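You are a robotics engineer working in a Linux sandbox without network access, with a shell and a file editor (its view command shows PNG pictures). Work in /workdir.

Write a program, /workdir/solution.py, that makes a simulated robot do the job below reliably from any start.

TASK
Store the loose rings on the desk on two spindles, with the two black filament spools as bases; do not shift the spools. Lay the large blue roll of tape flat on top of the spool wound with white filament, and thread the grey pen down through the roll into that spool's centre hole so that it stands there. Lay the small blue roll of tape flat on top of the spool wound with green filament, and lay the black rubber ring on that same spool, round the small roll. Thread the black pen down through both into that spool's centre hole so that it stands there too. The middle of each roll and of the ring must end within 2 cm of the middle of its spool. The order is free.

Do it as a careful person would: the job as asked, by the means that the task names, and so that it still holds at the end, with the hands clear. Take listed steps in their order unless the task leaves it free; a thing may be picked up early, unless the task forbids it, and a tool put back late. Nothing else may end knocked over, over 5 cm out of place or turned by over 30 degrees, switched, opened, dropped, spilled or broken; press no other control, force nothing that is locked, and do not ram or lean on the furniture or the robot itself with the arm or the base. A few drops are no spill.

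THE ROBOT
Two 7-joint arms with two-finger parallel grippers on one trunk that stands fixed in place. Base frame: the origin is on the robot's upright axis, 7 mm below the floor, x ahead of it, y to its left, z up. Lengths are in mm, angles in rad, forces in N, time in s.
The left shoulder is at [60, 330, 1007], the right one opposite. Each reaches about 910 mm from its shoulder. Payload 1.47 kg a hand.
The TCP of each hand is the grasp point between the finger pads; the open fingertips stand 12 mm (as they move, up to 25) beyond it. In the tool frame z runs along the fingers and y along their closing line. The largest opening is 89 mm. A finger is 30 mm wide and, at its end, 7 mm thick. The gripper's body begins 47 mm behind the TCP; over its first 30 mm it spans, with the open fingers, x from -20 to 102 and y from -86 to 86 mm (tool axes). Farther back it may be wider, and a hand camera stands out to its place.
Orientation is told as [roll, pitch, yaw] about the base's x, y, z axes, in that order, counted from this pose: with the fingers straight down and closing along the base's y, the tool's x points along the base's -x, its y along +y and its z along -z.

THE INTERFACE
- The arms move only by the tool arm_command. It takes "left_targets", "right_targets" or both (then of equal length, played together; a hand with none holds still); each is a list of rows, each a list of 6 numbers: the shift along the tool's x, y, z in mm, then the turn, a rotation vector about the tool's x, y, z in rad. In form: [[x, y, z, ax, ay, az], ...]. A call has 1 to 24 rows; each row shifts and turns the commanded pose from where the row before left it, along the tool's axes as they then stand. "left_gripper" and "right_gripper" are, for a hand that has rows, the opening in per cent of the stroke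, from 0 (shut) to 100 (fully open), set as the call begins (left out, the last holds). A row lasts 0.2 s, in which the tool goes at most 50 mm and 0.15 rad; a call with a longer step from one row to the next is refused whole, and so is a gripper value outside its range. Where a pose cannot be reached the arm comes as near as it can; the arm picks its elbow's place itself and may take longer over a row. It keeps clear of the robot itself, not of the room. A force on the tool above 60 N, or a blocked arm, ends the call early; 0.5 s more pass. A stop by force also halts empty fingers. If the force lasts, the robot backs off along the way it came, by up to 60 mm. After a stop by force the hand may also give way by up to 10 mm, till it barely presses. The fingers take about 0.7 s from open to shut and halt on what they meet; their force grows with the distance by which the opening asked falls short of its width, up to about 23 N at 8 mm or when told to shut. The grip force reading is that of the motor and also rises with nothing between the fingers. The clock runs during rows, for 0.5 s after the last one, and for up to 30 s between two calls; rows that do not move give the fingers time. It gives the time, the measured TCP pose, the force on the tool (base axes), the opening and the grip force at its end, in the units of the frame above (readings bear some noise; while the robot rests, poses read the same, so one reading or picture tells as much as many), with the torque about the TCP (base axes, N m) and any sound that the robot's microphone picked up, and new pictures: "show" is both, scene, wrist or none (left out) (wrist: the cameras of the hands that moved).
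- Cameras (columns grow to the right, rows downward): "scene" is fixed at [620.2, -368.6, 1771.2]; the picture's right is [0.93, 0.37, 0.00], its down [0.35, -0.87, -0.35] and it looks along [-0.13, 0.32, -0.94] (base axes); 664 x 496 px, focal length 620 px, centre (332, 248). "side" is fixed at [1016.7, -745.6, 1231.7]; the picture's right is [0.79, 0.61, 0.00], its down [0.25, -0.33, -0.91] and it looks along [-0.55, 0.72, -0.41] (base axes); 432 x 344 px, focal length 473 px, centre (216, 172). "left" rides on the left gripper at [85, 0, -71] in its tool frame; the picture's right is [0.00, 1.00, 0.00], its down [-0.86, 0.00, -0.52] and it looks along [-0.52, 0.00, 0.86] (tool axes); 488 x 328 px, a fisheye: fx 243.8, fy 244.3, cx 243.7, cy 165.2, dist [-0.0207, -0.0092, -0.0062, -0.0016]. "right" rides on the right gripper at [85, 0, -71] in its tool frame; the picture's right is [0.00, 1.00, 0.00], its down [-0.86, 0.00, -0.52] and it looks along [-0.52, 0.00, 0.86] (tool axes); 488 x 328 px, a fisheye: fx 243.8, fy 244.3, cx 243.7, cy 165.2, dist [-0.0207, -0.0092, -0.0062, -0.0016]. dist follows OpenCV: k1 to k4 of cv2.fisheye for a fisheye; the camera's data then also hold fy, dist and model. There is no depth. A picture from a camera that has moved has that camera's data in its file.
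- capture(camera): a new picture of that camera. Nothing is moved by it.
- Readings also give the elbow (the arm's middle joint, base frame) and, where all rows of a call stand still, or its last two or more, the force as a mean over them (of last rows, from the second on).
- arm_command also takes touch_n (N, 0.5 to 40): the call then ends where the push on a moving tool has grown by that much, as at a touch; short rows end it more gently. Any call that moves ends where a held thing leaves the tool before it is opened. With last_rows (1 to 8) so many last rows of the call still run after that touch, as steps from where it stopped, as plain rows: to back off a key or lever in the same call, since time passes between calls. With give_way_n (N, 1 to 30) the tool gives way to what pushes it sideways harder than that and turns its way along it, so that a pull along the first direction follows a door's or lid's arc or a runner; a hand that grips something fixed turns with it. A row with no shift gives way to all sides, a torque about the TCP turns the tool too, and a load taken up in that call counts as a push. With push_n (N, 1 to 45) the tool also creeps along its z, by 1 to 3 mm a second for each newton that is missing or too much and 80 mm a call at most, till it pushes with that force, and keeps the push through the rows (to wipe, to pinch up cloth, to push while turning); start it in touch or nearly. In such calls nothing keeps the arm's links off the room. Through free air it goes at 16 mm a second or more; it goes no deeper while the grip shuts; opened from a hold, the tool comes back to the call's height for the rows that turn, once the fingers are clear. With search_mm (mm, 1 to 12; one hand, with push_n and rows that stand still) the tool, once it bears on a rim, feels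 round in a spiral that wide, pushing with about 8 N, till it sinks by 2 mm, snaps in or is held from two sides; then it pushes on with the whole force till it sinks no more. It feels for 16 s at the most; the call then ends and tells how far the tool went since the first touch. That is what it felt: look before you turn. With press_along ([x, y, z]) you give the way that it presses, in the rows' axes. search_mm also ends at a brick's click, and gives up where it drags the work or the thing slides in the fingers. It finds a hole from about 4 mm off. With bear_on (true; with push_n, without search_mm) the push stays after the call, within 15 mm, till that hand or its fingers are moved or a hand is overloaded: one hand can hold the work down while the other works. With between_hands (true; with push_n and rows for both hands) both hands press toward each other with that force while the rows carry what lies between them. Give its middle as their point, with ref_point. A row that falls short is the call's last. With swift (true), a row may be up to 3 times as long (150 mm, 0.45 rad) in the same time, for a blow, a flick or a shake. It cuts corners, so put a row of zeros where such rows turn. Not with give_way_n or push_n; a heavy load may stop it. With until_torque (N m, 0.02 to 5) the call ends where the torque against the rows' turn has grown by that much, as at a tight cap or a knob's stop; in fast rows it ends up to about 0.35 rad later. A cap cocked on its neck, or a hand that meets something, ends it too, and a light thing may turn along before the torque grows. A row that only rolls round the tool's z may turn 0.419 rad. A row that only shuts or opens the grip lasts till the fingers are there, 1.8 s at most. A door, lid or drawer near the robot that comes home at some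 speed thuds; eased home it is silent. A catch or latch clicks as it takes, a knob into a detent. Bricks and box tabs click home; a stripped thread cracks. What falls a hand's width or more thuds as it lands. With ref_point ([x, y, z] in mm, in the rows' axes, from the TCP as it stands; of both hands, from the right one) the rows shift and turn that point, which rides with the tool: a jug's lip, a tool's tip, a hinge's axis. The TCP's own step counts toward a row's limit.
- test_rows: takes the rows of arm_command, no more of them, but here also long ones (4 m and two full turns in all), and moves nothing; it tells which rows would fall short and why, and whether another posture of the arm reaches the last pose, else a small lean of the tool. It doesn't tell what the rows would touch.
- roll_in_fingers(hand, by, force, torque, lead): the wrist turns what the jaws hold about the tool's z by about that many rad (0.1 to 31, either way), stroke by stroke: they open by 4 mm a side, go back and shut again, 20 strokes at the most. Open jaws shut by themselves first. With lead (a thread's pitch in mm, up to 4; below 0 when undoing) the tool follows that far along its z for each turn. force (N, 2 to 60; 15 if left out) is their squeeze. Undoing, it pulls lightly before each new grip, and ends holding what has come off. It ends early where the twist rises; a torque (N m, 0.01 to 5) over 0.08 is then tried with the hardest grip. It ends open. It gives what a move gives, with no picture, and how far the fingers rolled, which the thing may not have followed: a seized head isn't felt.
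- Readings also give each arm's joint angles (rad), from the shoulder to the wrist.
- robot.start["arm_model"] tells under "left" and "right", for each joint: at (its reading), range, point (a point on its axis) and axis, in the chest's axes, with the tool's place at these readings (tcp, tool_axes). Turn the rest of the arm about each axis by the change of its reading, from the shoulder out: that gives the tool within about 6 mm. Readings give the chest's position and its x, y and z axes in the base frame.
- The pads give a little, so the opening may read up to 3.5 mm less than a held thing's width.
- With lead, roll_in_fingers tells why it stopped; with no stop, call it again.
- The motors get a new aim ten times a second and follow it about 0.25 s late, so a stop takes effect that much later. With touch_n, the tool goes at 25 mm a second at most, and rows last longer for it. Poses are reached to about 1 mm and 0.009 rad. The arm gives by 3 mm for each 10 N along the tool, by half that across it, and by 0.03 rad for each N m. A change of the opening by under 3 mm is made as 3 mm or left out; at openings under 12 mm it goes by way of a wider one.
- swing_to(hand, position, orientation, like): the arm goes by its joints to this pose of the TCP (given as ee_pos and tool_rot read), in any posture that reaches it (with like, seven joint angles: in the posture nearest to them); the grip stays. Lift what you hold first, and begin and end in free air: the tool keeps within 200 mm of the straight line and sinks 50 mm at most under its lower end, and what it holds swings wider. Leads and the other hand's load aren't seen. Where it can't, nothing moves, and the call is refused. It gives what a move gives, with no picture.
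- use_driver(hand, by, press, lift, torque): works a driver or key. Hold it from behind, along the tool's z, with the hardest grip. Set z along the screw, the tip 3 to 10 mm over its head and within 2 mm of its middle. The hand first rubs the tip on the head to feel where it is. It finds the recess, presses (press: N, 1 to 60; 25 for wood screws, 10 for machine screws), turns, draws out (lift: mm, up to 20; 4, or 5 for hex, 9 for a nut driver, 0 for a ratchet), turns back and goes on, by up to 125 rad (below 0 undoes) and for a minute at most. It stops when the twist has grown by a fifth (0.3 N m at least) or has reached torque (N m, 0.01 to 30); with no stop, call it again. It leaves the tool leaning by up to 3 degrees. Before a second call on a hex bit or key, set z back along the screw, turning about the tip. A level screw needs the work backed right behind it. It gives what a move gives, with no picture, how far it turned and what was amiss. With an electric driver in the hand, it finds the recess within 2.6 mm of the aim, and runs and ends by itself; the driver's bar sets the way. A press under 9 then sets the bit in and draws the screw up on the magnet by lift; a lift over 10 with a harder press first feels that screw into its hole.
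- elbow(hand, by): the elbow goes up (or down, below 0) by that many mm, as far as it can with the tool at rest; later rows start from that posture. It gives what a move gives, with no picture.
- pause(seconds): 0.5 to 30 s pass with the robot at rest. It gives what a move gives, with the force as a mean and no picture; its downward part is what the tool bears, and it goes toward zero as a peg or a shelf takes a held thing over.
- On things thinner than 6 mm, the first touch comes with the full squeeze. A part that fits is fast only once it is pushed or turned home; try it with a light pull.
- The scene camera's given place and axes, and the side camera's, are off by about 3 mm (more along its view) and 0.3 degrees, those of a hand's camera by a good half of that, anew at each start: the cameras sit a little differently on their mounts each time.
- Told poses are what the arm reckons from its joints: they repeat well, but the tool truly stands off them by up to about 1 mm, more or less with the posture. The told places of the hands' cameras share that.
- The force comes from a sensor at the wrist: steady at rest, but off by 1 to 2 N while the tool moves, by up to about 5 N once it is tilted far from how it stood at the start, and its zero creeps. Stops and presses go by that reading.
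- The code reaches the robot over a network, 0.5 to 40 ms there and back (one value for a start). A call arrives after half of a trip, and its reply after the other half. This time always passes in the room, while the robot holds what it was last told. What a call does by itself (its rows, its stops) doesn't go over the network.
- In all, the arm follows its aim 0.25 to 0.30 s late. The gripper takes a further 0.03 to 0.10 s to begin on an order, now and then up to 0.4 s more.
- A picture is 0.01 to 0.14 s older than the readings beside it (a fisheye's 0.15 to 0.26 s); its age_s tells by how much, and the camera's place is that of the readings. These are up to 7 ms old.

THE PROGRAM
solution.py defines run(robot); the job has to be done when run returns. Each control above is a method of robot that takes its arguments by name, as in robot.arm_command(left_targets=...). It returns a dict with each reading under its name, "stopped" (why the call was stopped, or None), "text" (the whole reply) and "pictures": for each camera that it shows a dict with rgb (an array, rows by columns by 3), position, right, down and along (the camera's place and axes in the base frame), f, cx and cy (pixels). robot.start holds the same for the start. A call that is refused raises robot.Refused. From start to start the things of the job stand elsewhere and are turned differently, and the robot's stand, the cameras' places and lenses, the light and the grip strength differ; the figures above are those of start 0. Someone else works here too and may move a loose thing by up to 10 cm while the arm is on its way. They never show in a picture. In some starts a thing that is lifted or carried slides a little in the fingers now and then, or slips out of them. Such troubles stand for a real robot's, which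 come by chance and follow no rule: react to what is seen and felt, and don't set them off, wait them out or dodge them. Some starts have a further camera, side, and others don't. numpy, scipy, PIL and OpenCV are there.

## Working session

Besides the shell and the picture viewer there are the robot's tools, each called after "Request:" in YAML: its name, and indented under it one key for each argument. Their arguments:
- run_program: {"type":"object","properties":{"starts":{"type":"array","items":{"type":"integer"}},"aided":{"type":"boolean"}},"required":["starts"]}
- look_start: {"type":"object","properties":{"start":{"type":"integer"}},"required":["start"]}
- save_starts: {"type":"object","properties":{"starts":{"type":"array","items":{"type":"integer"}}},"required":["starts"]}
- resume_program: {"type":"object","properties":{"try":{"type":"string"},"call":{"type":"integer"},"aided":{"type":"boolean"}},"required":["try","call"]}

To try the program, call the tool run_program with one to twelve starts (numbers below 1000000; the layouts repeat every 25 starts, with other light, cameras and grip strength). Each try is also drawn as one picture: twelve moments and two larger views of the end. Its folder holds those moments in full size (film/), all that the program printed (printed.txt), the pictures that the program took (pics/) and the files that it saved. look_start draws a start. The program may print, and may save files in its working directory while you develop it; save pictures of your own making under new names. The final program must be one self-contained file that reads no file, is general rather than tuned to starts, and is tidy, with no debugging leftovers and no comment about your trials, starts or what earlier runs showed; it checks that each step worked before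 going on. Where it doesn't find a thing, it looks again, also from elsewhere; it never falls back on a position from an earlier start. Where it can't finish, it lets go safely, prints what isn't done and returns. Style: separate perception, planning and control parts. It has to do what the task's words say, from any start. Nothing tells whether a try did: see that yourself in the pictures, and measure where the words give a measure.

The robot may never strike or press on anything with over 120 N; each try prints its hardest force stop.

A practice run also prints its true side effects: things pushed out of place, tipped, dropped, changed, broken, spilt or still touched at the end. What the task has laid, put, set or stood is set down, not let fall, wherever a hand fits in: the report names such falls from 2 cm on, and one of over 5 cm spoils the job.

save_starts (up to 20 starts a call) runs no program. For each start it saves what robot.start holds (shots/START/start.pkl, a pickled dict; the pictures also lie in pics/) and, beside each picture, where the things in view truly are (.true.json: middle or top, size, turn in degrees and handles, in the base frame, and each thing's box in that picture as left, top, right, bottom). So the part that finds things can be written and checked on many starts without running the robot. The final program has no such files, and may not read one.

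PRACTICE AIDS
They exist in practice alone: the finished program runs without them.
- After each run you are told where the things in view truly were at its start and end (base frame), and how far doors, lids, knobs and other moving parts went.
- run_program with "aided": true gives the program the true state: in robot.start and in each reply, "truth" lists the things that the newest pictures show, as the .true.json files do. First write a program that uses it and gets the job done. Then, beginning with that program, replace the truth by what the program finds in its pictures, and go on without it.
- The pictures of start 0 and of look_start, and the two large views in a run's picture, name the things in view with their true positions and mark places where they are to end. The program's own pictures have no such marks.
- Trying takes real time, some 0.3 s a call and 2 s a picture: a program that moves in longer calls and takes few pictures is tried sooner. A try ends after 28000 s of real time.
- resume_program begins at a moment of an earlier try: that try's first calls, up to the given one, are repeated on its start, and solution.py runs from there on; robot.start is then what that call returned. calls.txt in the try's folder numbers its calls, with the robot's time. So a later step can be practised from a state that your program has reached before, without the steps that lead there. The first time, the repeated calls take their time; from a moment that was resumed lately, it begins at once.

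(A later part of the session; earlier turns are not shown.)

```bash
cd /workdir && wc -l src/*.py && cat src/0_model.py src/4_job.py
```

```text
  297 src/0_model.py
  439 src/1_perception.py
  452 src/2_planning.py
  109 src/3_control.py
  287 src/4_job.py
 1584 total
"""Stores two rolls of tape and a rubber ring on two filament spools, with a pen as each spindle.

The parts, in order: the model of the workplace, perception, planning, control and the job.
Lengths are in mm and angles in rad; a pose is a 4 x 4 matrix in the base frame.
"""
from contextlib import suppress
from dataclasses import dataclass, field, replace
from functools import lru_cache
from itertools import chain, product

import cv2
import numpy as np
from scipy import ndimage
from scipy.spatial.distance import cdist
from scipy.spatial.transform import Rotation

# ======================================================================================
# Model of the workplace
# ======================================================================================

HANDS = ("left", "right")
UP = np.array([0.0, 0.0, 1.0])
LEVEL = np.array([1.0, 1.0, 0.0])
TCP = np.zeros(3)
FINGERS_DOWN = np.diag([-1.0, 1.0, -1.0])
FULL_OPENING = 89.0
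FINGER_WIDTH = 30.0
CAMERA_PLACE = np.array([85.0, 0.0, -71.0])


@dataclass(frozen=True)
class Shape:
    """A round body: the radii of its bore and its outside, its length, its edges' radius."""
    inner: float
    outer: float
    length: float
    rounding: float = 0.0


WHITE_SPOOL, GREEN_SPOOL = "white spool", "green spool"
LARGE_ROLL, SMALL_ROLL, RING = "large roll", "small roll", "rubber ring"
GREY_PEN, BLACK_PEN, TOY = "grey pen", "black pen", "red toy"
SPOOLS = (WHITE_SPOOL, GREEN_SPOOL)
ROLLS = (LARGE_ROLL, SMALL_ROLL)
PENS = (GREY_PEN, BLACK_PEN)
SPOOL_SHAPE = Shape(15.5, 59.5, 40.0)
PEN_SHAPE = Shape(0.0, 4.6, 140.0)
SHAPES = {
    WHITE_SPOOL: SPOOL_SHAPE, GREEN_SPOOL: SPOOL_SHAPE, GREY_PEN: PEN_SHAPE, BLACK_PEN: PEN_SHAPE,
    LARGE_ROLL: Shape(38.0, 56.0, 25.0), SMALL_ROLL: Shape(17.0, 31.0, 19.0),
    RING: Shape(49.4, 68.6, 19.2, 9.6), TOY: Shape(0.0, 30.0, 54.0),
}
# What goes on which spool, in working order: the pens come last, as they stand in the way.
BASE_OF = {SMALL_ROLL: GREEN_SPOOL, RING: GREEN_SPOOL, LARGE_ROLL: WHITE_SPOOL,
           BLACK_PEN: GREEN_SPOOL, GREY_PEN: WHITE_SPOOL}
CENTRED = 15.0

USUAL_DESK_HEIGHT = 740.0
DESK_DEPTH = 550.0
WORK_AREA_LENGTH = 500.0
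# Keep-out boxes round the fittings, in the frame of the desk as it is found in the pictures:
# along the desk from its free end, forward from its back edge, up from its top.
KEEP_OUT = {
    "wall": ((-3000, -3000, -800), (3000, -12, 2000)),
    "clothes": ((-3000, -100, 150), (-240, 45, 2000)),
    "keyboard": ((508, 335, 0), (850, 475, 20)),
    "computer": ((512, 70, 0), (670, 210, 55)),
    "monitor": ((580, 110, 50), (1300, 230, 520)),
    "chair back": ((520, 780, -800), (1400, 1500, 400)),
}


class Setback(Exception):
    """A step did not work out; the job looks again and may try anew."""


class Slip(Setback):
    """A thing has left the fingers or no longer sits well in them."""


def unit(vectors):
    return vectors / np.maximum(np.linalg.norm(vectors, axis=-1, keepdims=True), 1e-9)


def turn(axis, angle):
    """The rotation matrix about a unit axis; several angles give several matrices."""
    x, y, z = axis
    cross = np.array([[0.0, -z, y], [z, 0.0, -x], [-y, x, 0.0]])
    angle = np.asarray(angle, float)[..., None, None]
    return np.eye(3) + np.sin(angle) * cross + (1 - np.cos(angle)) * (cross @ cross)


def angle_between(a, b):
    return float(np.arccos(np.clip(a @ b, -1.0, 1.0)))


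def least_turn(a, b):
    """The smallest rotation that lays one axis along another, whichever way they point."""
    b = b if a @ b >= 0 else -b
    return turn(unit(np.cross(a, b)), angle_between(a, b))


def level_distance(a, b):
    return np.linalg.norm((a - b) * LEVEL, axis=-1)


def across(axis):
    """Two unit vectors that are square to the axis and to each other."""
    first = unit(np.cross(axis, [0.0, 1.0, 0.0] if abs(axis[2]) > 0.7 else UP))
    return first, np.cross(axis, first)


def spokes(axis, count):
    """Unit vectors spread evenly round an axis."""
    first, second = across(axis)
    angles = np.arange(count)[:, None] * 2 * np.pi / count
    return np.cos(angles) * first + np.sin(angles) * second


def make_pose(rotation, position):
    pose = np.zeros(np.shape(rotation)[:-2] + (4, 4))
    pose[..., :3, :3], pose[..., :3, 3], pose[..., 3, 3] = rotation, position, 1.0
    return pose


def shifted(pose, shift):
    return make_pose(pose[..., :3, :3], pose[..., :3, 3] + shift)


def apply(pose, points):
    """Carries points (N x 3) out of a pose's frame; several poses give several sets."""
    return points @ np.swapaxes(pose[..., :3, :3], -1, -2) + pose[..., None, :3, 3]


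def pose_step(start, end):
    """The shift and the rotation vector that lead from one pose to another, in the first's axes."""
    step = np.linalg.inv(start) @ end
    return step[:3, 3], Rotation.from_matrix(step[:3, :3]).as_rotvec()


def straight_line(start, end, stride, twist, pivot=TCP, eased=False):
    """Poses from start (left out) to end, in steps of at most stride mm of the pivot and twist rad."""
    to_pivot, from_pivot = make_pose(np.eye(3), pivot), make_pose(np.eye(3), -pivot)
    shift, spin = pose_step(start @ to_pivot, end @ to_pivot)
    steps = max(np.linalg.norm(shift) / stride, np.linalg.norm(spin) / twist)
    rows = np.arange(max(1, int(np.ceil(steps))) + 2 * eased) + 1
    paces = np.minimum(np.minimum(rows, rows[::-1]), 3 if eased else 1)
    share = np.cumsum(paces)[:, None] / paces.sum()
    return start @ to_pivot @ make_pose(Rotation.from_rotvec(share * spin).as_matrix(), share * shift) @ from_pivot


@dataclass(frozen=True, eq=False)
class Thing:
    """A thing at a place. A held or standing pen's axis points from its foot to its head."""
    name: str
    centre: np.ndarray
    axis: np.ndarray

    @property
    def shape(self):
        return SHAPES[self.name]

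    @property
    def top(self):
        return self.centre + self.axis * self.shape.length / 2

    @property
    def foot(self):
        return self.centre - self.axis * self.shape.length / 2

    @property
    def tilt(self):
        return float(np.arccos(min(1.0, abs(self.axis[2]))))

    @property
    def is_upright_pen(self):
        return self.name in PENS and self.tilt < 0.65

    def moved(self, pose):
        return Thing(self.name, pose[:3, :3] @ self.centre + pose[:3, 3], pose[:3, :3] @ self.axis)

    def distance(self, points):
        """The distance of points from the surface, below zero inside."""
        shape, offset = self.shape, points - self.centre
        height = offset @ self.axis
        radius = np.sqrt(np.maximum(np.einsum("...i,...i", offset, offset) - height ** 2, 0.0))
        sideways = radius - shape.outer
        if shape.inner:
            sideways = np.maximum(sideways, shape.inner - radius)
        a, b = sideways + shape.rounding, np.abs(height) - shape.length / 2 + shape.rounding
        outside = np.hypot(np.maximum(a, 0.0), np.maximum(b, 0.0))
        return outside + np.minimum(np.maximum(a, b), 0.0) - shape.rounding

    def balls(self):
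        """Centres and radii of balls that fill the thing."""
        shape = self.shape
        if not shape.inner:
            return np.linspace(self.foot, self.top, 15), np.full(15, shape.outer)
        centres = self.centre + spokes(self.axis, 24) * (shape.inner + shape.outer) / 2
        return centres, np.full(24, shape.length / 2)

    def takes_place_of(self, other):
        return (other.distance(self.balls()[0]) < 6.0).mean() > 0.4

    def rests_on(self, spool):
        return level_distance(self.centre, spool.centre) < spool.shape.outer and self.centre[2] > spool.top[2]


@dataclass
class Desk:
    """The desk top: the back corner of its free end, and its axes (rows: along, forward, up)."""
    corner: np.ndarray
    axes: np.ndarray

    @property
    def height(self):
        return self.corner[2]

    def from_base(self, points):
        return (points - self.corner) @ self.axes.T

    def to_base(self, points):
        return np.asarray(points, float) @ self.axes + self.corner

    def inset(self, points):
        """How far inside the top's edges points lie."""
        along, forward, _ = np.moveaxis(self.from_base(points), -1, 0)
        return np.minimum(along, np.minimum(forward, DESK_DEPTH - forward))


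@dataclass
class World:
    """What is known of the workplace at the moment."""
    desk: Desk
    things: dict = field(default_factory=dict)

    def note(self, thing):
        self.things[thing.name] = thing

    def others(self, *names):
        return [thing for name, thing in self.things.items() if name not in names]

    def set_desk_height(self, height):
        rise = UP * (height - self.desk.height)
        self.desk.corner = self.desk.corner + rise
        for thing in self.others():
            self.note(replace(thing, centre=thing.centre + rise))

    def goal(self, name):
        """The thing as it is to end."""
        spool = self.things[BASE_OF[name]]
        rest = spool.foot if name in PENS else spool.top
        return Thing(name, rest + UP * SHAPES[name].length / 2, UP)

    def stack(self, spool):
        """A spool and what is on it."""
        return [self.things[spool], *(thing for thing in self.others(spool) if thing.rests_on(self.things[spool]))]

    def base_under(self, thing):
        """The name of the spool that a thing rests on, or None."""
        return next((spool.name for spool in self.others() if spool.name in SPOOLS and thing.rests_on(spool)), None)

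    def is_stored(self, name):
        thing, spool = self.things[name], self.things[BASE_OF[name]]
        if name in PENS:
            return thing.is_upright_pen and thing.distance(spool.top) < spool.shape.inner
        return thing.rests_on(spool) and thing.tilt < 0.1 and level_distance(thing.centre, spool.centre) < CENTRED


def fingertip_reach(opening):
    """How far the fingertips stand beyond the TCP: they swing on links of 55 mm."""
    return float(np.sqrt(55.0 ** 2 - (opening / 2 - 9.0) ** 2) - 30.0)


@lru_cache(maxsize=None)
def hand_balls(opening):
    """The hand's outline in the tool frame: centres, radii, and which belong to the fingers."""
    half, tip = opening / 2, fingertip_reach(opening)
    profile = ((0, 0), (7, 0), (7, 6), (12, 12), (12, 22), (13, 33), (16, 45))
    fingers = [(x, side * (half + out), tip - back, 0.0)
               for side, x, (out, back) in product((-1, 1), np.linspace(-15, 15, 5), profile)]
    knuckles = ((half + 20, tip - 55), (half + 28, tip - 62), (48 + 0.34 * opening, -34 - 0.32 * opening))
    rest = [(x, side * y, z, 8.0) for side, x, (y, z) in product((-1, 1), (-6, 6), knuckles)]
    for z, depth in zip(np.linspace(-57, -141, 7), np.linspace(19, 29, 7)):
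        rest += [(x, y, z, 11.0) for x, y in product((-depth, depth), np.linspace(-42, 42, 7))]
        rest += [(0.0, y, z, 12.0) for y in (-42, 0, 42)]
    rest += [(-54, y, z, 7.0) for y, z in product((-12, 0, 12), np.linspace(-80, -116, 4))]
    rest += [(92, 0, -81, 21.0), (70, 0, -95, 10.0), (52, 0, -107, 10.0)]
    rest += [(0, 0, z, 52.0) for z in (-165, -205, -245)]
    balls = np.array(fingers + rest, float)
    return balls[:, :3], balls[:, 3], np.arange(len(balls)) < len(fingers)


def lowest_fingertip(pose, opening):
    centres, _, is_finger = hand_balls(opening)
    tips = apply(pose, centres[is_finger])
    return tips[tips[:, 2].argmin()]


# ======================================================================================
# The job
# ======================================================================================

ROUNDS = 30
TRIES_PER_THING = 9
APPROACHES_PER_TRY = 6


class Job:
    """Stores one thing after the other; after any setback it lets go and looks at everything anew."""

    def __init__(self, robot):
        self.robot = robot
        self.arms = {hand: Arm(robot, hand) for hand in HANDS}
        scene = View(robot.start["pictures"]["scene"])
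        self.world = World(find_desk(scene, USUAL_DESK_HEIGHT))
        self.tracker, self.planner = Tracker(self.world), Planner(self.world, self.arms, scene.eye)
        self.parked, self.missing = set(), set(BASE_OF)
        self.tries = dict.fromkeys(BASE_OF, 0)
        self.round = 0

    def run(self):
        for self.round in range(ROUNDS):
            try:
                self.let_go()
                self.survey()
                if not self.next_thing():
                    break
                while name := self.next_thing():
                    self.tries[name] += 1
                    self.store(name)
            except Setback as setback:
                print(f"Setback: {setback}.")
        with suppress(Setback):
            self.let_go()
            self.park(*HANDS)
        for name in self.undone():
            print(f"Not done: the {name} is not on the {BASE_OF[name]}" + ", and was not found" * (name in self.missing))

    def undone(self):
        return [name for name in BASE_OF if name in self.missing or not self.world.is_stored(name)]

    def next_thing(self):
        return next((name for name in self.undone() if name not in self.missing and self.tries[name] < TRIES_PER_THING), None)

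    # ---------------------------------------------------------------- getting about

    def travel(self, hand, posture):
        arm = self.arms[hand]
        if np.abs(posture - arm.posture).max() > 0.01:
            for stop in self.planner.route(hand, posture, arm.opening):
                arm.swing(stop)

    def park(self, *hands):
        for hand in hands:
            if hand not in self.parked:
                self.travel(hand, self.planner.parking(hand))
                self.parked.add(hand)

    def reach_out(self, hand, posture):
        """Brings one arm into a posture, with the other one out of the way."""
        self.park(other_hand(hand))
        self.parked.discard(hand)
        self.travel(hand, posture)
        return self.arms[hand]

    # ---------------------------------------------------------------- looking

    def look(self, arm):
        return Sight(arm.picture(), self.world.desk)

    def look_at(self, point, slants, distance, variant=0):
        """A hand camera's sight of a point; other variants look from other sides."""
        hands_out = [hand for hand in HANDS if hand not in self.parked]
        for slant, hands in product(slants, (hands_out, HANDS)):
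            options = self.planner.viewpoints(point, hands, slant, distance)
            if options:
                return self.look(self.reach_out(*options[7 * variant % len(options)]))
        raise Setback("no hand camera can be brought there")

    def look_around(self):
        """Sights of one part of the work area after the other."""
        for along, forward in ((0.25, 0.75), (0.25, 0.25), (0.75, 0.25), (0.75, 0.75)):
            point = self.world.desk.to_base([along * WORK_AREA_LENGTH, forward * DESK_DEPTH, 0.0])
            with suppress(Setback):
                yield self.look_at(point, (0.1, 0.4, 0.7), 330.0, self.round)

    def find(self, names, scene):
        """Finds things in the scene picture or else with the hand cameras. Returns those not found."""
        for sight in chain([scene], self.look_around()):
            names = [name for name in names if not self.tracker.locate(sight, name)]
            if not names:
                break
        return names

    def survey(self):
        """Finds out where everything is."""
        self.park(*HANDS)
        view = View(self.robot.capture(camera="scene")["pictures"]["scene"])
        if GREEN_SPOOL in self.tracker.shades:
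            self.survey_again(Sight(view, self.world.desk))
            return
        self.world.desk, self.world.things = find_desk(view, USUAL_DESK_HEIGHT), {}
        scene = Sight(view, self.world.desk)
        if toy := scene.toy():
            self.world.note(toy)
        missing = self.find([*SPOOLS, *BASE_OF], scene)
        if set(missing) & set(SPOOLS):
            raise Setback("the spools were not both found")
        self.tracker.identify_spools([self.look_at(self.world.things[name].top, (0.75, 0.9, 0.6), 260.0, self.round)
                                      for name in SPOOLS])
        self.missing = set(missing)

    def survey_again(self, scene):
        seen = [name for spool in SPOOLS for name in self.inspect(spool)]
        self.missing = set(self.find([name for name in (*SPOOLS, *BASE_OF) if name not in seen], scene))
        if self.missing & set(SPOOLS):
            raise Setback("the spools were not both found")

    def inspect(self, spool):
        """Looks closely at a spool and what should be on it. Returns the names of those that are there."""
        seen, stack = set(), [thing.name for thing in self.world.stack(spool)]
        for variant in range(3):
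            sight = self.look_at(self.world.things[spool].top, (0.6, 0.8, 0.4), 310.0, variant)
            if self.tracker.confirm_stack(sight, spool).quality > FAIR:
                seen.add(spool)
            seen.update([name for name in stack[1:] if name not in seen and self.tracker.confirm(sight, name)])
            if len(seen) == len(stack):
                break
        return seen

    # ---------------------------------------------------------------- handling

    def store(self, name):
        """Takes a thing to its spool, or first to a place on the desk from where that can be done."""
        for approach in range(APPROACHES_PER_TRY):
            thing, goal = self.world.things[name], self.world.goal(name)
            grasp = self.planner.grasp(thing, goal)
            plan = (grasp, goal) if grasp else self.planner.relay(thing, goal)
            if not plan:
                raise Setback(f"there is no way to take the {name}")
            grasp, goal = plan
            try:
                if self.pick_up(grasp, goal):
                    self.carry(self.arms[grasp.hand], goal)
                    self.put_down(self.arms[grasp.hand], goal)
                    return
            except Setback as setback:
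                if not isinstance(setback, Slip) or self.tries[name] > 2:
                    self.planner.failed.append(grasp)
                raise
            if approach > 2:
                self.planner.failed.append(grasp)
        raise Setback(f"the {name} could not be gripped")

    def pick_up(self, grasp, goal):
        """Comes down on a thing, looking at it at every stop, and grips it. Tells whether it is held."""
        name = grasp.thing.name
        arm = self.reach_out(grasp.hand, grasp.posture)
        arm.set_opening(grasp.opening)
        sight = self.look(arm)
        if not self.tracker.locate(sight, name):
            raise Setback(f"the {name} is no longer where it was")
        self.tracker.confirm_neighbours(sight, name)
        grasp = self.planner.adjusted(grasp, goal)
        if not grasp:
            return False
        above, look = way_out(grasp.pose)
        arm.glide(above)
        if self.lies_ready(arm, grasp) and self.descend(arm, grasp) and self.lies_ready(arm, grasp):
            arm.set_opening(GRIPS[name].during)
            if arm.is_gripping and abs(arm.opening - GRIPS[name].width) < 6.0:
                arm.held, arm.trail = grasp.held, [arm.aim]
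                return True
            arm.set_opening(grasp.opening)
        arm.glide(above, look)
        return False

    def lies_ready(self, arm, grasp):
        name = grasp.thing.name
        return (self.tracker.confirm(self.look(arm), name, 3.0)
                and level_distance(self.world.things[name].centre, grasp.thing.centre) < 7.0)

    def descend(self, arm, grasp):
        """Lowers the open fingers to a grasp, feeling for the desk where they come close to it."""
        desk = self.world.desk
        tip = lowest_fingertip(grasp.pose, grasp.opening)
        probing = tip[2] < desk.height + 4.0 and desk.inset(tip) > 8.0
        touched = (arm.feel(shifted(grasp.pose, UP * 5.0), 5.0, 4.0)
                   or arm.feel(shifted(grasp.pose, -UP * 8.0 * probing), 1.0, 2.0))
        rise = 0.0
        if touched:
            rise = arm.pose[2, 3] - grasp.pose[2, 3] + GRIPS[grasp.thing.name].floor_gap
            if rise > 6.0:
                return False
            if probing:
                self.world.set_desk_height(desk.height + rise)
        if touched or probing:
            arm.glide(shifted(grasp.pose, UP * rise))
        return True

    def carry(self, arm, goal):
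        """Takes what an arm holds to just over its goal, once it is seen to sit well in the fingers."""
        way = self.plan_carry(arm, goal)
        first_legs = 2 if goal.is_upright_pen else 1
        arm.carry(way[:first_legs])
        arm.carry(self.plan_carry(arm, goal) if self.seat_has_changed(arm) else way[first_legs:])

    def plan_carry(self, arm, goal):
        way = self.planner.carry(arm.hand, arm.posture, arm.held, goal)
        if not way:
            raise Setback(f"there is no way to carry the {goal.name}")
        return way

    def seat_has_changed(self, arm):
        """Takes note of how a held thing sits. Sliding and swinging look alike in a pen, so it feels for the desk too."""
        sight, pose, aim = self.look(arm), arm.pose, arm.aim
        if self.tracker.seat(sight, arm.held, pose) is arm.held:
            return False
        if arm.held.moved(pose).is_upright_pen:
            if arm.feel(shifted(aim, -UP * (PEN_LIFT + 4.0)), 1.0, 1.5):
                slide = arm.held.moved(arm.pose).foot[2] - self.world.desk.height
                arm.held = replace(arm.held, centre=arm.held.centre - slide * arm.held.axis)
            arm.glide(aim)
        arm.held = self.tracker.seat(sight, arm.held, pose)
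        return True

    def put_down(self, arm, goal):
        """Sets a held thing down at its goal and checks that it stays there."""
        name = goal.name
        if spool := self.world.base_under(goal):
            sight = self.look(arm)
            stack = self.tracker.confirm_stack(sight, spool, [arm.held.moved(arm.pose)])
            if stack.in_view > 0.5 and stack.quality < FAINT:
                raise Setback(f"the {spool} is no longer where it was")
            if name not in PENS:
                arm.held = self.tracker.seat(sight, arm.held, arm.pose)
            goal = self.world.goal(name)
        final = set_down_pose(arm.held, goal, arm.aim[:3, :3])
        ahead = unit(final[:3, 2] * LEVEL)
        for offset in (0.0, -9.0, 9.0) if goal.is_upright_pen else (0.0,):
            if self.lower(arm, shifted(final, offset * ahead), goal):
                break
        else:
            raise Setback(f"the {name} did not go down to its place")
        self.world.note(replace(goal, centre=arm.held.moved(arm.pose).centre * LEVEL + goal.centre * UP))
        self.release(arm)
        if not self.tracker.confirm(self.look(arm), name):
            raise Setback(f"the {name} is not seen where it was set down")

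    def lower(self, arm, final, goal):
        """Lowers a held thing until it bears. Tells whether that was at its goal; if not, it is raised again."""
        hover = shifted(final, UP * self.planner.hover_height(goal))
        arm.glide(hover)
        if not arm.feel(shifted(final, UP * 6.0), 3.0, 3.0):
            arm.feel(shifted(final, -UP * 8.0), 1.0, 2.5)
        if arm.pose[2, 3] - final[2, 3] < (22.0 if goal.is_upright_pen else 9.0):
            return True
        arm.glide(hover)
        return False

    def release(self, arm):
        """Opens the fingers and draws the hand back as far as it can go."""
        opening, arm.held = GRIPS[arm.held.name].after, None
        arm.set_opening(opening)
        way = way_out(arm.aim)
        while way and arm.kinematics.follow(arm.posture, way) is None:
            way = way[:-1]
        if way:
            arm.glide(*way)

    def let_go(self):
        """Frees the hands: a thing that is still held goes back to where it was taken from."""
        for arm in self.arms.values():
            if arm.held and arm.is_gripping:
                with suppress(Setback):
                    arm.glide(*arm.trail[:0:-1], shifted(arm.trail[0], UP * 6.0))
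                    arm.feel(arm.trail[0], 1.0, 3.0)
            if arm.held:
                self.release(arm)


def run(robot):
    Job(robot).run()
```

Request:
run_program:
  starts: [1,3,4,6,7,8]
  aided: true

```text
start 1: the program ran to its end; ended at 340 s after 238 calls; force stops 0; side effects: none; picture: runs/018_start1/film.png
truly, at the start (base frame, mm): masking tape middle [299.0, 668.0, 756.0], turned 85.0 degrees; filament spool middle [489.0, 411.0, 764.0], turned -168.0 degrees; pen middle [352.0, 308.0, 748.0], turned 118.0 degrees; insulating tape middle [306.0, 540.0, 753.0], turned -99.0 degrees; filament spool middle [649.0, 394.0, 764.0], turned 1.0 degrees; ball stand middle [646.0, 604.0, 754.0], turned 1.0 degrees; pen middle [566.0, 291.0, 748.0], turned -171.0 degrees; flannel shirt middle [-147.0, 752.0, 1443.0], turned 0.0 degrees
truly, at the end (base frame, mm): masking tape middle [490.0, 408.0, 796.0], turned 17.0 degrees; filament spool middle [489.0, 411.0, 764.0], turned -168.0 degrees; pen middle [492.0, 411.0, 814.0], turned -136.0 degrees; insulating tape middle [650.0, 394.0, 793.0], turned -133.0 degrees; filament spool middle [649.0, 394.0, 764.0], turned 1.0 degrees; ball stand middle [644.0, 388.0, 794.0], turned -20.0 degrees; pen middle [649.0, 392.0, 814.0], turned -44.0 degrees; flannel shirt middle [-147.0, 752.0, 1443.0], turned 0.0 degrees
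truly, parts that move: keyboard one key slides from 0 (shut) to 3 (open) mm: -0 at the start, -0 to -0 on the way, -0 at the end; keyboard letter q key slides from 0 (shut) to 3 (open) mm: -0 at the start, -0 to -0 on the way, -0 at the end; keyboard two key slides from 0 (shut) to 3 (open) mm: -0 at the start, -0 to -0 on the way, -0 at the end; keyboard letter a key slides from 0 (shut) to 3 (open) mm: -0 at the start, -0 to -0 on the way, -0 at the end; keyboard letter w key slides from 0 (shut) to 3 (open) mm: -0 at the start, -0 to -0 on the way, -0 at the end; keyboard esc key slides from 0 (shut) to 3 (open) mm: -0 at the start, -0 to -0 on the way, -0 at the end; keyboard letter z key slides from 0 (shut) to 3 (open) mm: -0 at the start, -0 to -0 on the way, -0 at the end; keyboard three key slides from 0 (shut) to 3 (open) mm: -0 at the start, -0 to -0 on the way, -0 at the end
Setback: the small roll slipped.
Setback: the black pen slipped.

start 3: the program ran to its end; ended at 243 s after 179 calls; force stops 0; side effects: none; picture: runs/018_start3/film.png
truly, at the start (base frame, mm): masking tape middle [614.0, 327.0, 750.0], turned 141.0 degrees; filament spool middle [586.0, 24.0, 757.0], turned -41.0 degrees; pen middle [375.0, -11.0, 742.0], turned -122.0 degrees; insulating tape middle [499.0, 177.0, 747.0], turned 15.0 degrees; filament spool middle [588.0, -201.0, 757.0], turned 45.0 degrees; ball stand middle [806.0, 18.0, 747.0], turned -41.0 degrees; pen middle [368.0, 56.0, 742.0], turned 42.0 degrees
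truly, at the end (base frame, mm): masking tape middle [588.0, 23.0, 790.0], turned 123.0 degrees; filament spool middle [586.0, 24.0, 757.0], turned -41.0 degrees; pen middle [585.0, 24.0, 807.0], turned -115.0 degrees; insulating tape middle [590.0, -202.0, 787.0], turned -25.0 degrees; filament spool middle [588.0, -201.0, 757.0], turned 45.0 degrees; ball stand middle [581.0, -201.0, 787.0], turned -72.0 degrees; pen middle [589.0, -201.0, 807.0], turned -74.0 degrees; flannel shirt middle [312.0, 656.0, 1437.0], turned -41.0 degrees
truly, parts that move: keyboard one key slides from 0 (shut) to 3 (open) mm: -0 at the start, -0 to -0 on the way, -0 at the end; keyboard letter q key slides from 0 (shut) to 3 (open) mm: -0 at the start, -0 to -0 on the way, -0 at the end; keyboard letter a key slides from 0 (shut) to 3 (open) mm: -0 at the start, -0 to -0 on the way, -0 at the end; keyboard esc key slides from 0 (shut) to 3 (open) mm: -0 at the start, -0 to -0 on the way, -0 at the end; keyboard two key slides from 0 (shut) to 3 (open) mm: -0 at the start, -0 to -0 on the way, -0 at the end; keyboard letter z key slides from 0 (shut) to 3 (open) mm: -0 at the start, -0 to -0 on the way, -0 at the end; keyboard letter w key slides from 0 (shut) to 3 (open) mm: -0 at the start, -0 to -0 on the way, -0 at the end; keyboard letter s key slides from 0 (shut) to 3 (open) mm: -0 at the start, -0 to -0 on the way, -0 at the end
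Setback: the black pen is not seen where it was set down.

start 4: the program ran to its end; ended at 389 s after 289 calls; force stops 0; side effects: none; picture: runs/018_start4/film.png
truly, at the start (base frame, mm): masking tape middle [626.0, 230.0, 750.0], turned -39.0 degrees; filament spool middle [595.0, -17.0, 758.0], turned -128.0 degrees; pen middle [466.0, 13.0, 742.0], turned 72.0 degrees; insulating tape middle [564.0, 125.0, 747.0], turned 47.0 degrees; filament spool middle [674.0, -135.0, 758.0], turned 140.0 degrees; ball stand middle [822.0, 38.0, 748.0], turned -43.0 degrees; pen middle [583.0, -192.0, 742.0], turned -27.0 degrees; flannel shirt middle [296.0, 634.0, 1437.0], turned -39.0 degrees
truly, at the end (base frame, mm): masking tape middle [594.0, -18.0, 790.0], turned -64.0 degrees; filament spool middle [595.0, -17.0, 758.0], turned -128.0 degrees; pen middle [595.0, -17.0, 808.0], turned 60.0 degrees; insulating tape middle [675.0, -134.0, 787.0], turned 26.0 degrees; filament spool middle [674.0, -135.0, 758.0], turned 140.0 degrees; ball stand middle [670.0, -138.0, 788.0], turned -55.0 degrees; pen middle [675.0, -133.0, 808.0], turned -6.0 degrees; flannel shirt middle [296.0, 634.0, 1437.0], turned -39.0 degrees
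truly, parts that move: keyboard one key slides from 0 (shut) to 3 (open) mm: -0 at the start, -0 to -0 on the way, -0 at the end; keyboard letter q key slides from 0 (shut) to 3 (open) mm: -0 at the start, -0 to -0 on the way, -0 at the end; keyboard two key slides from 0 (shut) to 3 (open) mm: -0 at the start, -0 to -0 on the way, -0 at the end; keyboard letter a key slides from 0 (shut) to 3 (open) mm: -0 at the start, -0 to -0 on the way, -0 at the end; keyboard esc key slides from 0 (shut) to 3 (open) mm: -0 at the start, -0 to -0 on the way, -0 at the end; keyboard letter w key slides from 0 (shut) to 3 (open) mm: -0 at the start, -0 to -0 on the way, -0 at the end; keyboard letter z key slides from 0 (shut) to 3 (open) mm: -0 at the start, -0 to -0 on the way, -0 at the end; keyboard three key slides from 0 (shut) to 3 (open) mm: -0 at the start, -0 to -0 on the way, -0 at the end
Setback: the black pen slipped.
Setback: the grey pen slipped.
Setback: the grey pen slipped.

start 6: the program ran to its end; ended at 234 s after 170 calls; force stops 0; side effects: none; picture: runs/018_start6/film.png
truly, at the start (base frame, mm): masking tape middle [664.0, 289.0, 746.0], turned -168.0 degrees; filament spool middle [616.0, 72.0, 753.0], turned 54.0 degrees; pen middle [327.0, 4.0, 738.0], turned -70.0 degrees; insulating tape middle [498.0, 147.0, 743.0], turned 21.0 degrees; filament spool middle [668.0, -126.0, 753.0], turned -102.0 degrees; ball stand middle [816.0, 61.0, 743.0], turned -39.0 degrees; pen middle [471.0, -22.0, 738.0], turned 32.0 degrees; rubber stress toy middle [750.0, 193.0, 759.0], turned -39.0 degrees; keyboard esc key middle [742.0, -238.0, 748.0], slid to -0.0 (shut 0.0, open 3.0)
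truly, at the end (base frame, mm): masking tape middle [615.0, 73.0, 786.0], turned 177.0 degrees; filament spool middle [616.0, 72.0, 753.0], turned 54.0 degrees; pen middle [615.0, 71.0, 803.0], turned -173.0 degrees; insulating tape middle [669.0, -127.0, 783.0], turned -9.0 degrees; filament spool middle [668.0, -126.0, 753.0], turned -102.0 degrees; ball stand middle [663.0, -128.0, 783.0], turned -60.0 degrees; pen middle [671.0, -125.0, 803.0], turned -176.0 degrees; flannel shirt middle [305.0, 685.0, 1433.0], turned -40.0 degrees
truly, parts that move: keyboard esc key slides from 0 (shut) to 3 (open) mm: -0 at the start, -0 to -0 on the way, -0 at the end; keyboard letter a key slides from 0 (shut) to 3 (open) mm: -0 at the start, -0 to -0 on the way, -0 at the end; keyboard letter q key slides from 0 (shut) to 3 (open) mm: -0 at the start, -0 to -0 on the way, -0 at the end; keyboard letter z key slides from 0 (shut) to 3 (open) mm: -0 at the start, -0 to -0 on the way, -0 at the end; keyboard one key slides from 0 (shut) to 3 (open) mm: -0 at the start, -0 to -0 on the way, -0 at the end; keyboard letter s key slides from 0 (shut) to 3 (open) mm: -0 at the start, -0 to -0 on the way, -0 at the end; keyboard letter w key slides from 0 (shut) to 3 (open) mm: -0 at the start, -0 to -0 on the way, -0 at the end; keyboard two key slides from 0 (shut) to 3 (open) mm: -0 at the start, -0 to -0 on the way, -0 at the end

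start 7: the program ran to its end; ended at 250 s after 179 calls; force stops 0; side effects: none; picture: runs/018_start7/film.png
truly, at the start (base frame, mm): masking tape middle [691.0, 175.0, 756.0], turned -46.0 degrees; filament spool middle [567.0, -61.0, 764.0], turned 55.0 degrees; pen middle [436.0, 30.0, 748.0], turned -133.0 degrees; insulating tape middle [527.0, 158.0, 753.0], turned 155.0 degrees; filament spool middle [620.0, -245.0, 764.0], turned -76.0 degrees; ball stand middle [806.0, -70.0, 754.0], turned -49.0 degrees; pen middle [423.0, -212.0, 748.0], turned 128.0 degrees; keyboard esc key middle [683.0, -352.0, 759.0], slid to -0.0 (shut 0.0, open 3.0); keyboard letter z key middle [707.0, -350.0, 759.0], slid to -0.0 (shut 0.0, open 3.0); keyboard letter a key middle [718.0, -331.0, 759.0], slid to -0.0 (shut 0.0, open 3.0); keyboard letter x key middle [719.0, -365.0, 759.0], slid to -0.0 (shut 0.0, open 3.0); keyboard letter q key middle [730.0, -315.0, 759.0], slid to -0.0 (shut 0.0, open 3.0); keyboard letter s key middle [730.0, -347.0, 759.0], slid to -0.0 (shut 0.0, open 3.0); keyboard one key middle [740.0, -297.0, 759.0], slid to -0.0 (shut 0.0, open 3.0); keyboard letter w key middle [742.0, -330.0, 759.0], slid to -0.0 (shut 0.0, open 3.0); keyboard letter c key middle [731.0, -380.0, 759.0], slid to -0.0 (shut 0.0, open 3.0)
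truly, at the end (base frame, mm): masking tape middle [565.0, -62.0, 796.0], turned -65.0 degrees; filament spool middle [567.0, -61.0, 764.0], turned 55.0 degrees; pen middle [568.0, -62.0, 814.0], turned -160.0 degrees; insulating tape middle [619.0, -244.0, 793.0], turned 125.0 degrees; filament spool middle [620.0, -245.0, 764.0], turned -75.0 degrees; ball stand middle [613.0, -248.0, 794.0], turned 17.0 degrees; pen middle [620.0, -245.0, 814.0], turned 140.0 degrees; flannel shirt middle [408.0, 631.0, 1443.0], turned -49.0 degrees
truly, parts that move: keyboard esc key slides from 0 (shut) to 3 (open) mm: -0 at the start, -0 to -0 on the way, -0 at the end; keyboard letter z key slides from 0 (shut) to 3 (open) mm: -0 at the start, -0 to -0 on the way, -0 at the end; keyboard letter a key slides from 0 (shut) to 3 (open) mm: -0 at the start, -0 to -0 on the way, -0 at the end; keyboard letter x key slides from 0 (shut) to 3 (open) mm: -0 at the start, -0 to -0 on the way, -0 at the end; keyboard letter q key slides from 0 (shut) to 3 (open) mm: -0 at the start, -0 to -0 on the way, -0 at the end; keyboard letter s key slides from 0 (shut) to 3 (open) mm: -0 at the start, -0 to -0 on the way, -0 at the end; keyboard one key slides from 0 (shut) to 3 (open) mm: -0 at the start, -0 to -0 on the way, -0 at the end; keyboard letter w key slides from 0 (shut) to 3 (open) mm: -0 at the start, -0 to -0 on the way, -0 at the end

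start 8: the program ran to its end; ended at 690 s after 481 calls; force stops 0; side effects: none; picture: runs/018_start8/film.png
truly, at the start (base frame, mm): masking tape middle [686.0, 72.0, 760.0], turned -129.0 degrees; filament spool middle [595.0, -47.0, 768.0], turned 128.0 degrees; pen middle [307.0, -92.0, 752.0], turned 66.0 degrees; insulating tape middle [422.0, -37.0, 757.0], turned 30.0 degrees; filament spool middle [592.0, -338.0, 768.0], turned 159.0 degrees; ball stand middle [811.0, -152.0, 758.0], turned 11.0 degrees; pen middle [412.0, -160.0, 752.0], turned -160.0 degrees; flannel shirt middle [420.0, 556.0, 1447.0], turned -51.0 degrees; keyboard esc key middle [660.0, -437.0, 763.0], slid to -0.0 (shut 0.0, open 3.0); checked shirt middle [245.0, 787.0, 1427.0], turned -51.0 degrees; keyboard letter z key middle [684.0, -435.0, 763.0], slid to -0.0 (shut 0.0, open 3.0); keyboard letter a key middle [695.0, -418.0, 763.0], slid to -0.0 (shut 0.0, open 3.0); keyboard letter x key middle [695.0, -451.0, 763.0], slid to -0.0 (shut 0.0, open 3.0); keyboard letter q key middle [708.0, -402.0, 763.0], slid to -0.0 (shut 0.0, open 3.0); keyboard letter s key middle [707.0, -434.0, 763.0], slid to -0.0 (shut 0.0, open 3.0); keyboard letter c key middle [707.0, -467.0, 763.0], slid to -0.0 (shut 0.0, open 3.0)
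truly, at the end (base frame, mm): masking tape middle [595.0, -48.0, 800.0], turned -144.0 degrees; filament spool middle [595.0, -47.0, 768.0], turned 128.0 degrees; pen middle [596.0, -46.0, 818.0], turned -118.0 degrees; insulating tape middle [592.0, -337.0, 797.0], turned -15.0 degrees; filament spool middle [592.0, -338.0, 768.0], turned 159.0 degrees; ball stand middle [806.0, -153.0, 758.0], turned 9.0 degrees; pen middle [592.0, -340.0, 818.0], turned 53.0 degrees; flannel shirt middle [420.0, 556.0, 1447.0], turned -51.0 degrees
truly, parts that move: keyboard esc key slides from 0 (shut) to 3 (open) mm: -0 at the start, -0 to -0 on the way, -0 at the end; keyboard letter z key slides from 0 (shut) to 3 (open) mm: -0 at the start, -0 to -0 on the way, -0 at the end; keyboard letter a key slides from 0 (shut) to 3 (open) mm: -0 at the start, -0 to -0 on the way, -0 at the end; keyboard letter x key slides from 0 (shut) to 3 (open) mm: -0 at the start, -0 to -0 on the way, -0 at the end; keyboard letter q key slides from 0 (shut) to 3 (open) mm: -0 at the start, -0 to -0 on the way, -0 at the end; keyboard letter s key slides from 0 (shut) to 3 (open) mm: -0 at the start, -0 to -0 on the way, -0 at the end; keyboard letter c key slides from 0 (shut) to 3 (open) mm: -0 at the start, -0 to -0 on the way, -0 at the end; keyboard one key slides from 0 (shut) to 3 (open) mm: -0 at the start, -0 to -0 on the way, -0 at the end
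Setback: the rubber ring did not go down to its place.
Setback: the rubber ring did not go down to its place.
Setback: the rubber ring did not go down to its place.
Setback: the rubber ring did not go down to its place.
Setback: the rubber ring did not go down to its place.
Setback: the rubber ring did not go down to its place.
Setback: the rubber ring did not go down to its place.
Setback: the rubber ring did not go down to its place.
Setback: the rubber ring did not go down to its place.
Setback: the left arm cannot swing there: it found no way there; nothing moved.
Not done: the rubber ring is not on the green spool
```

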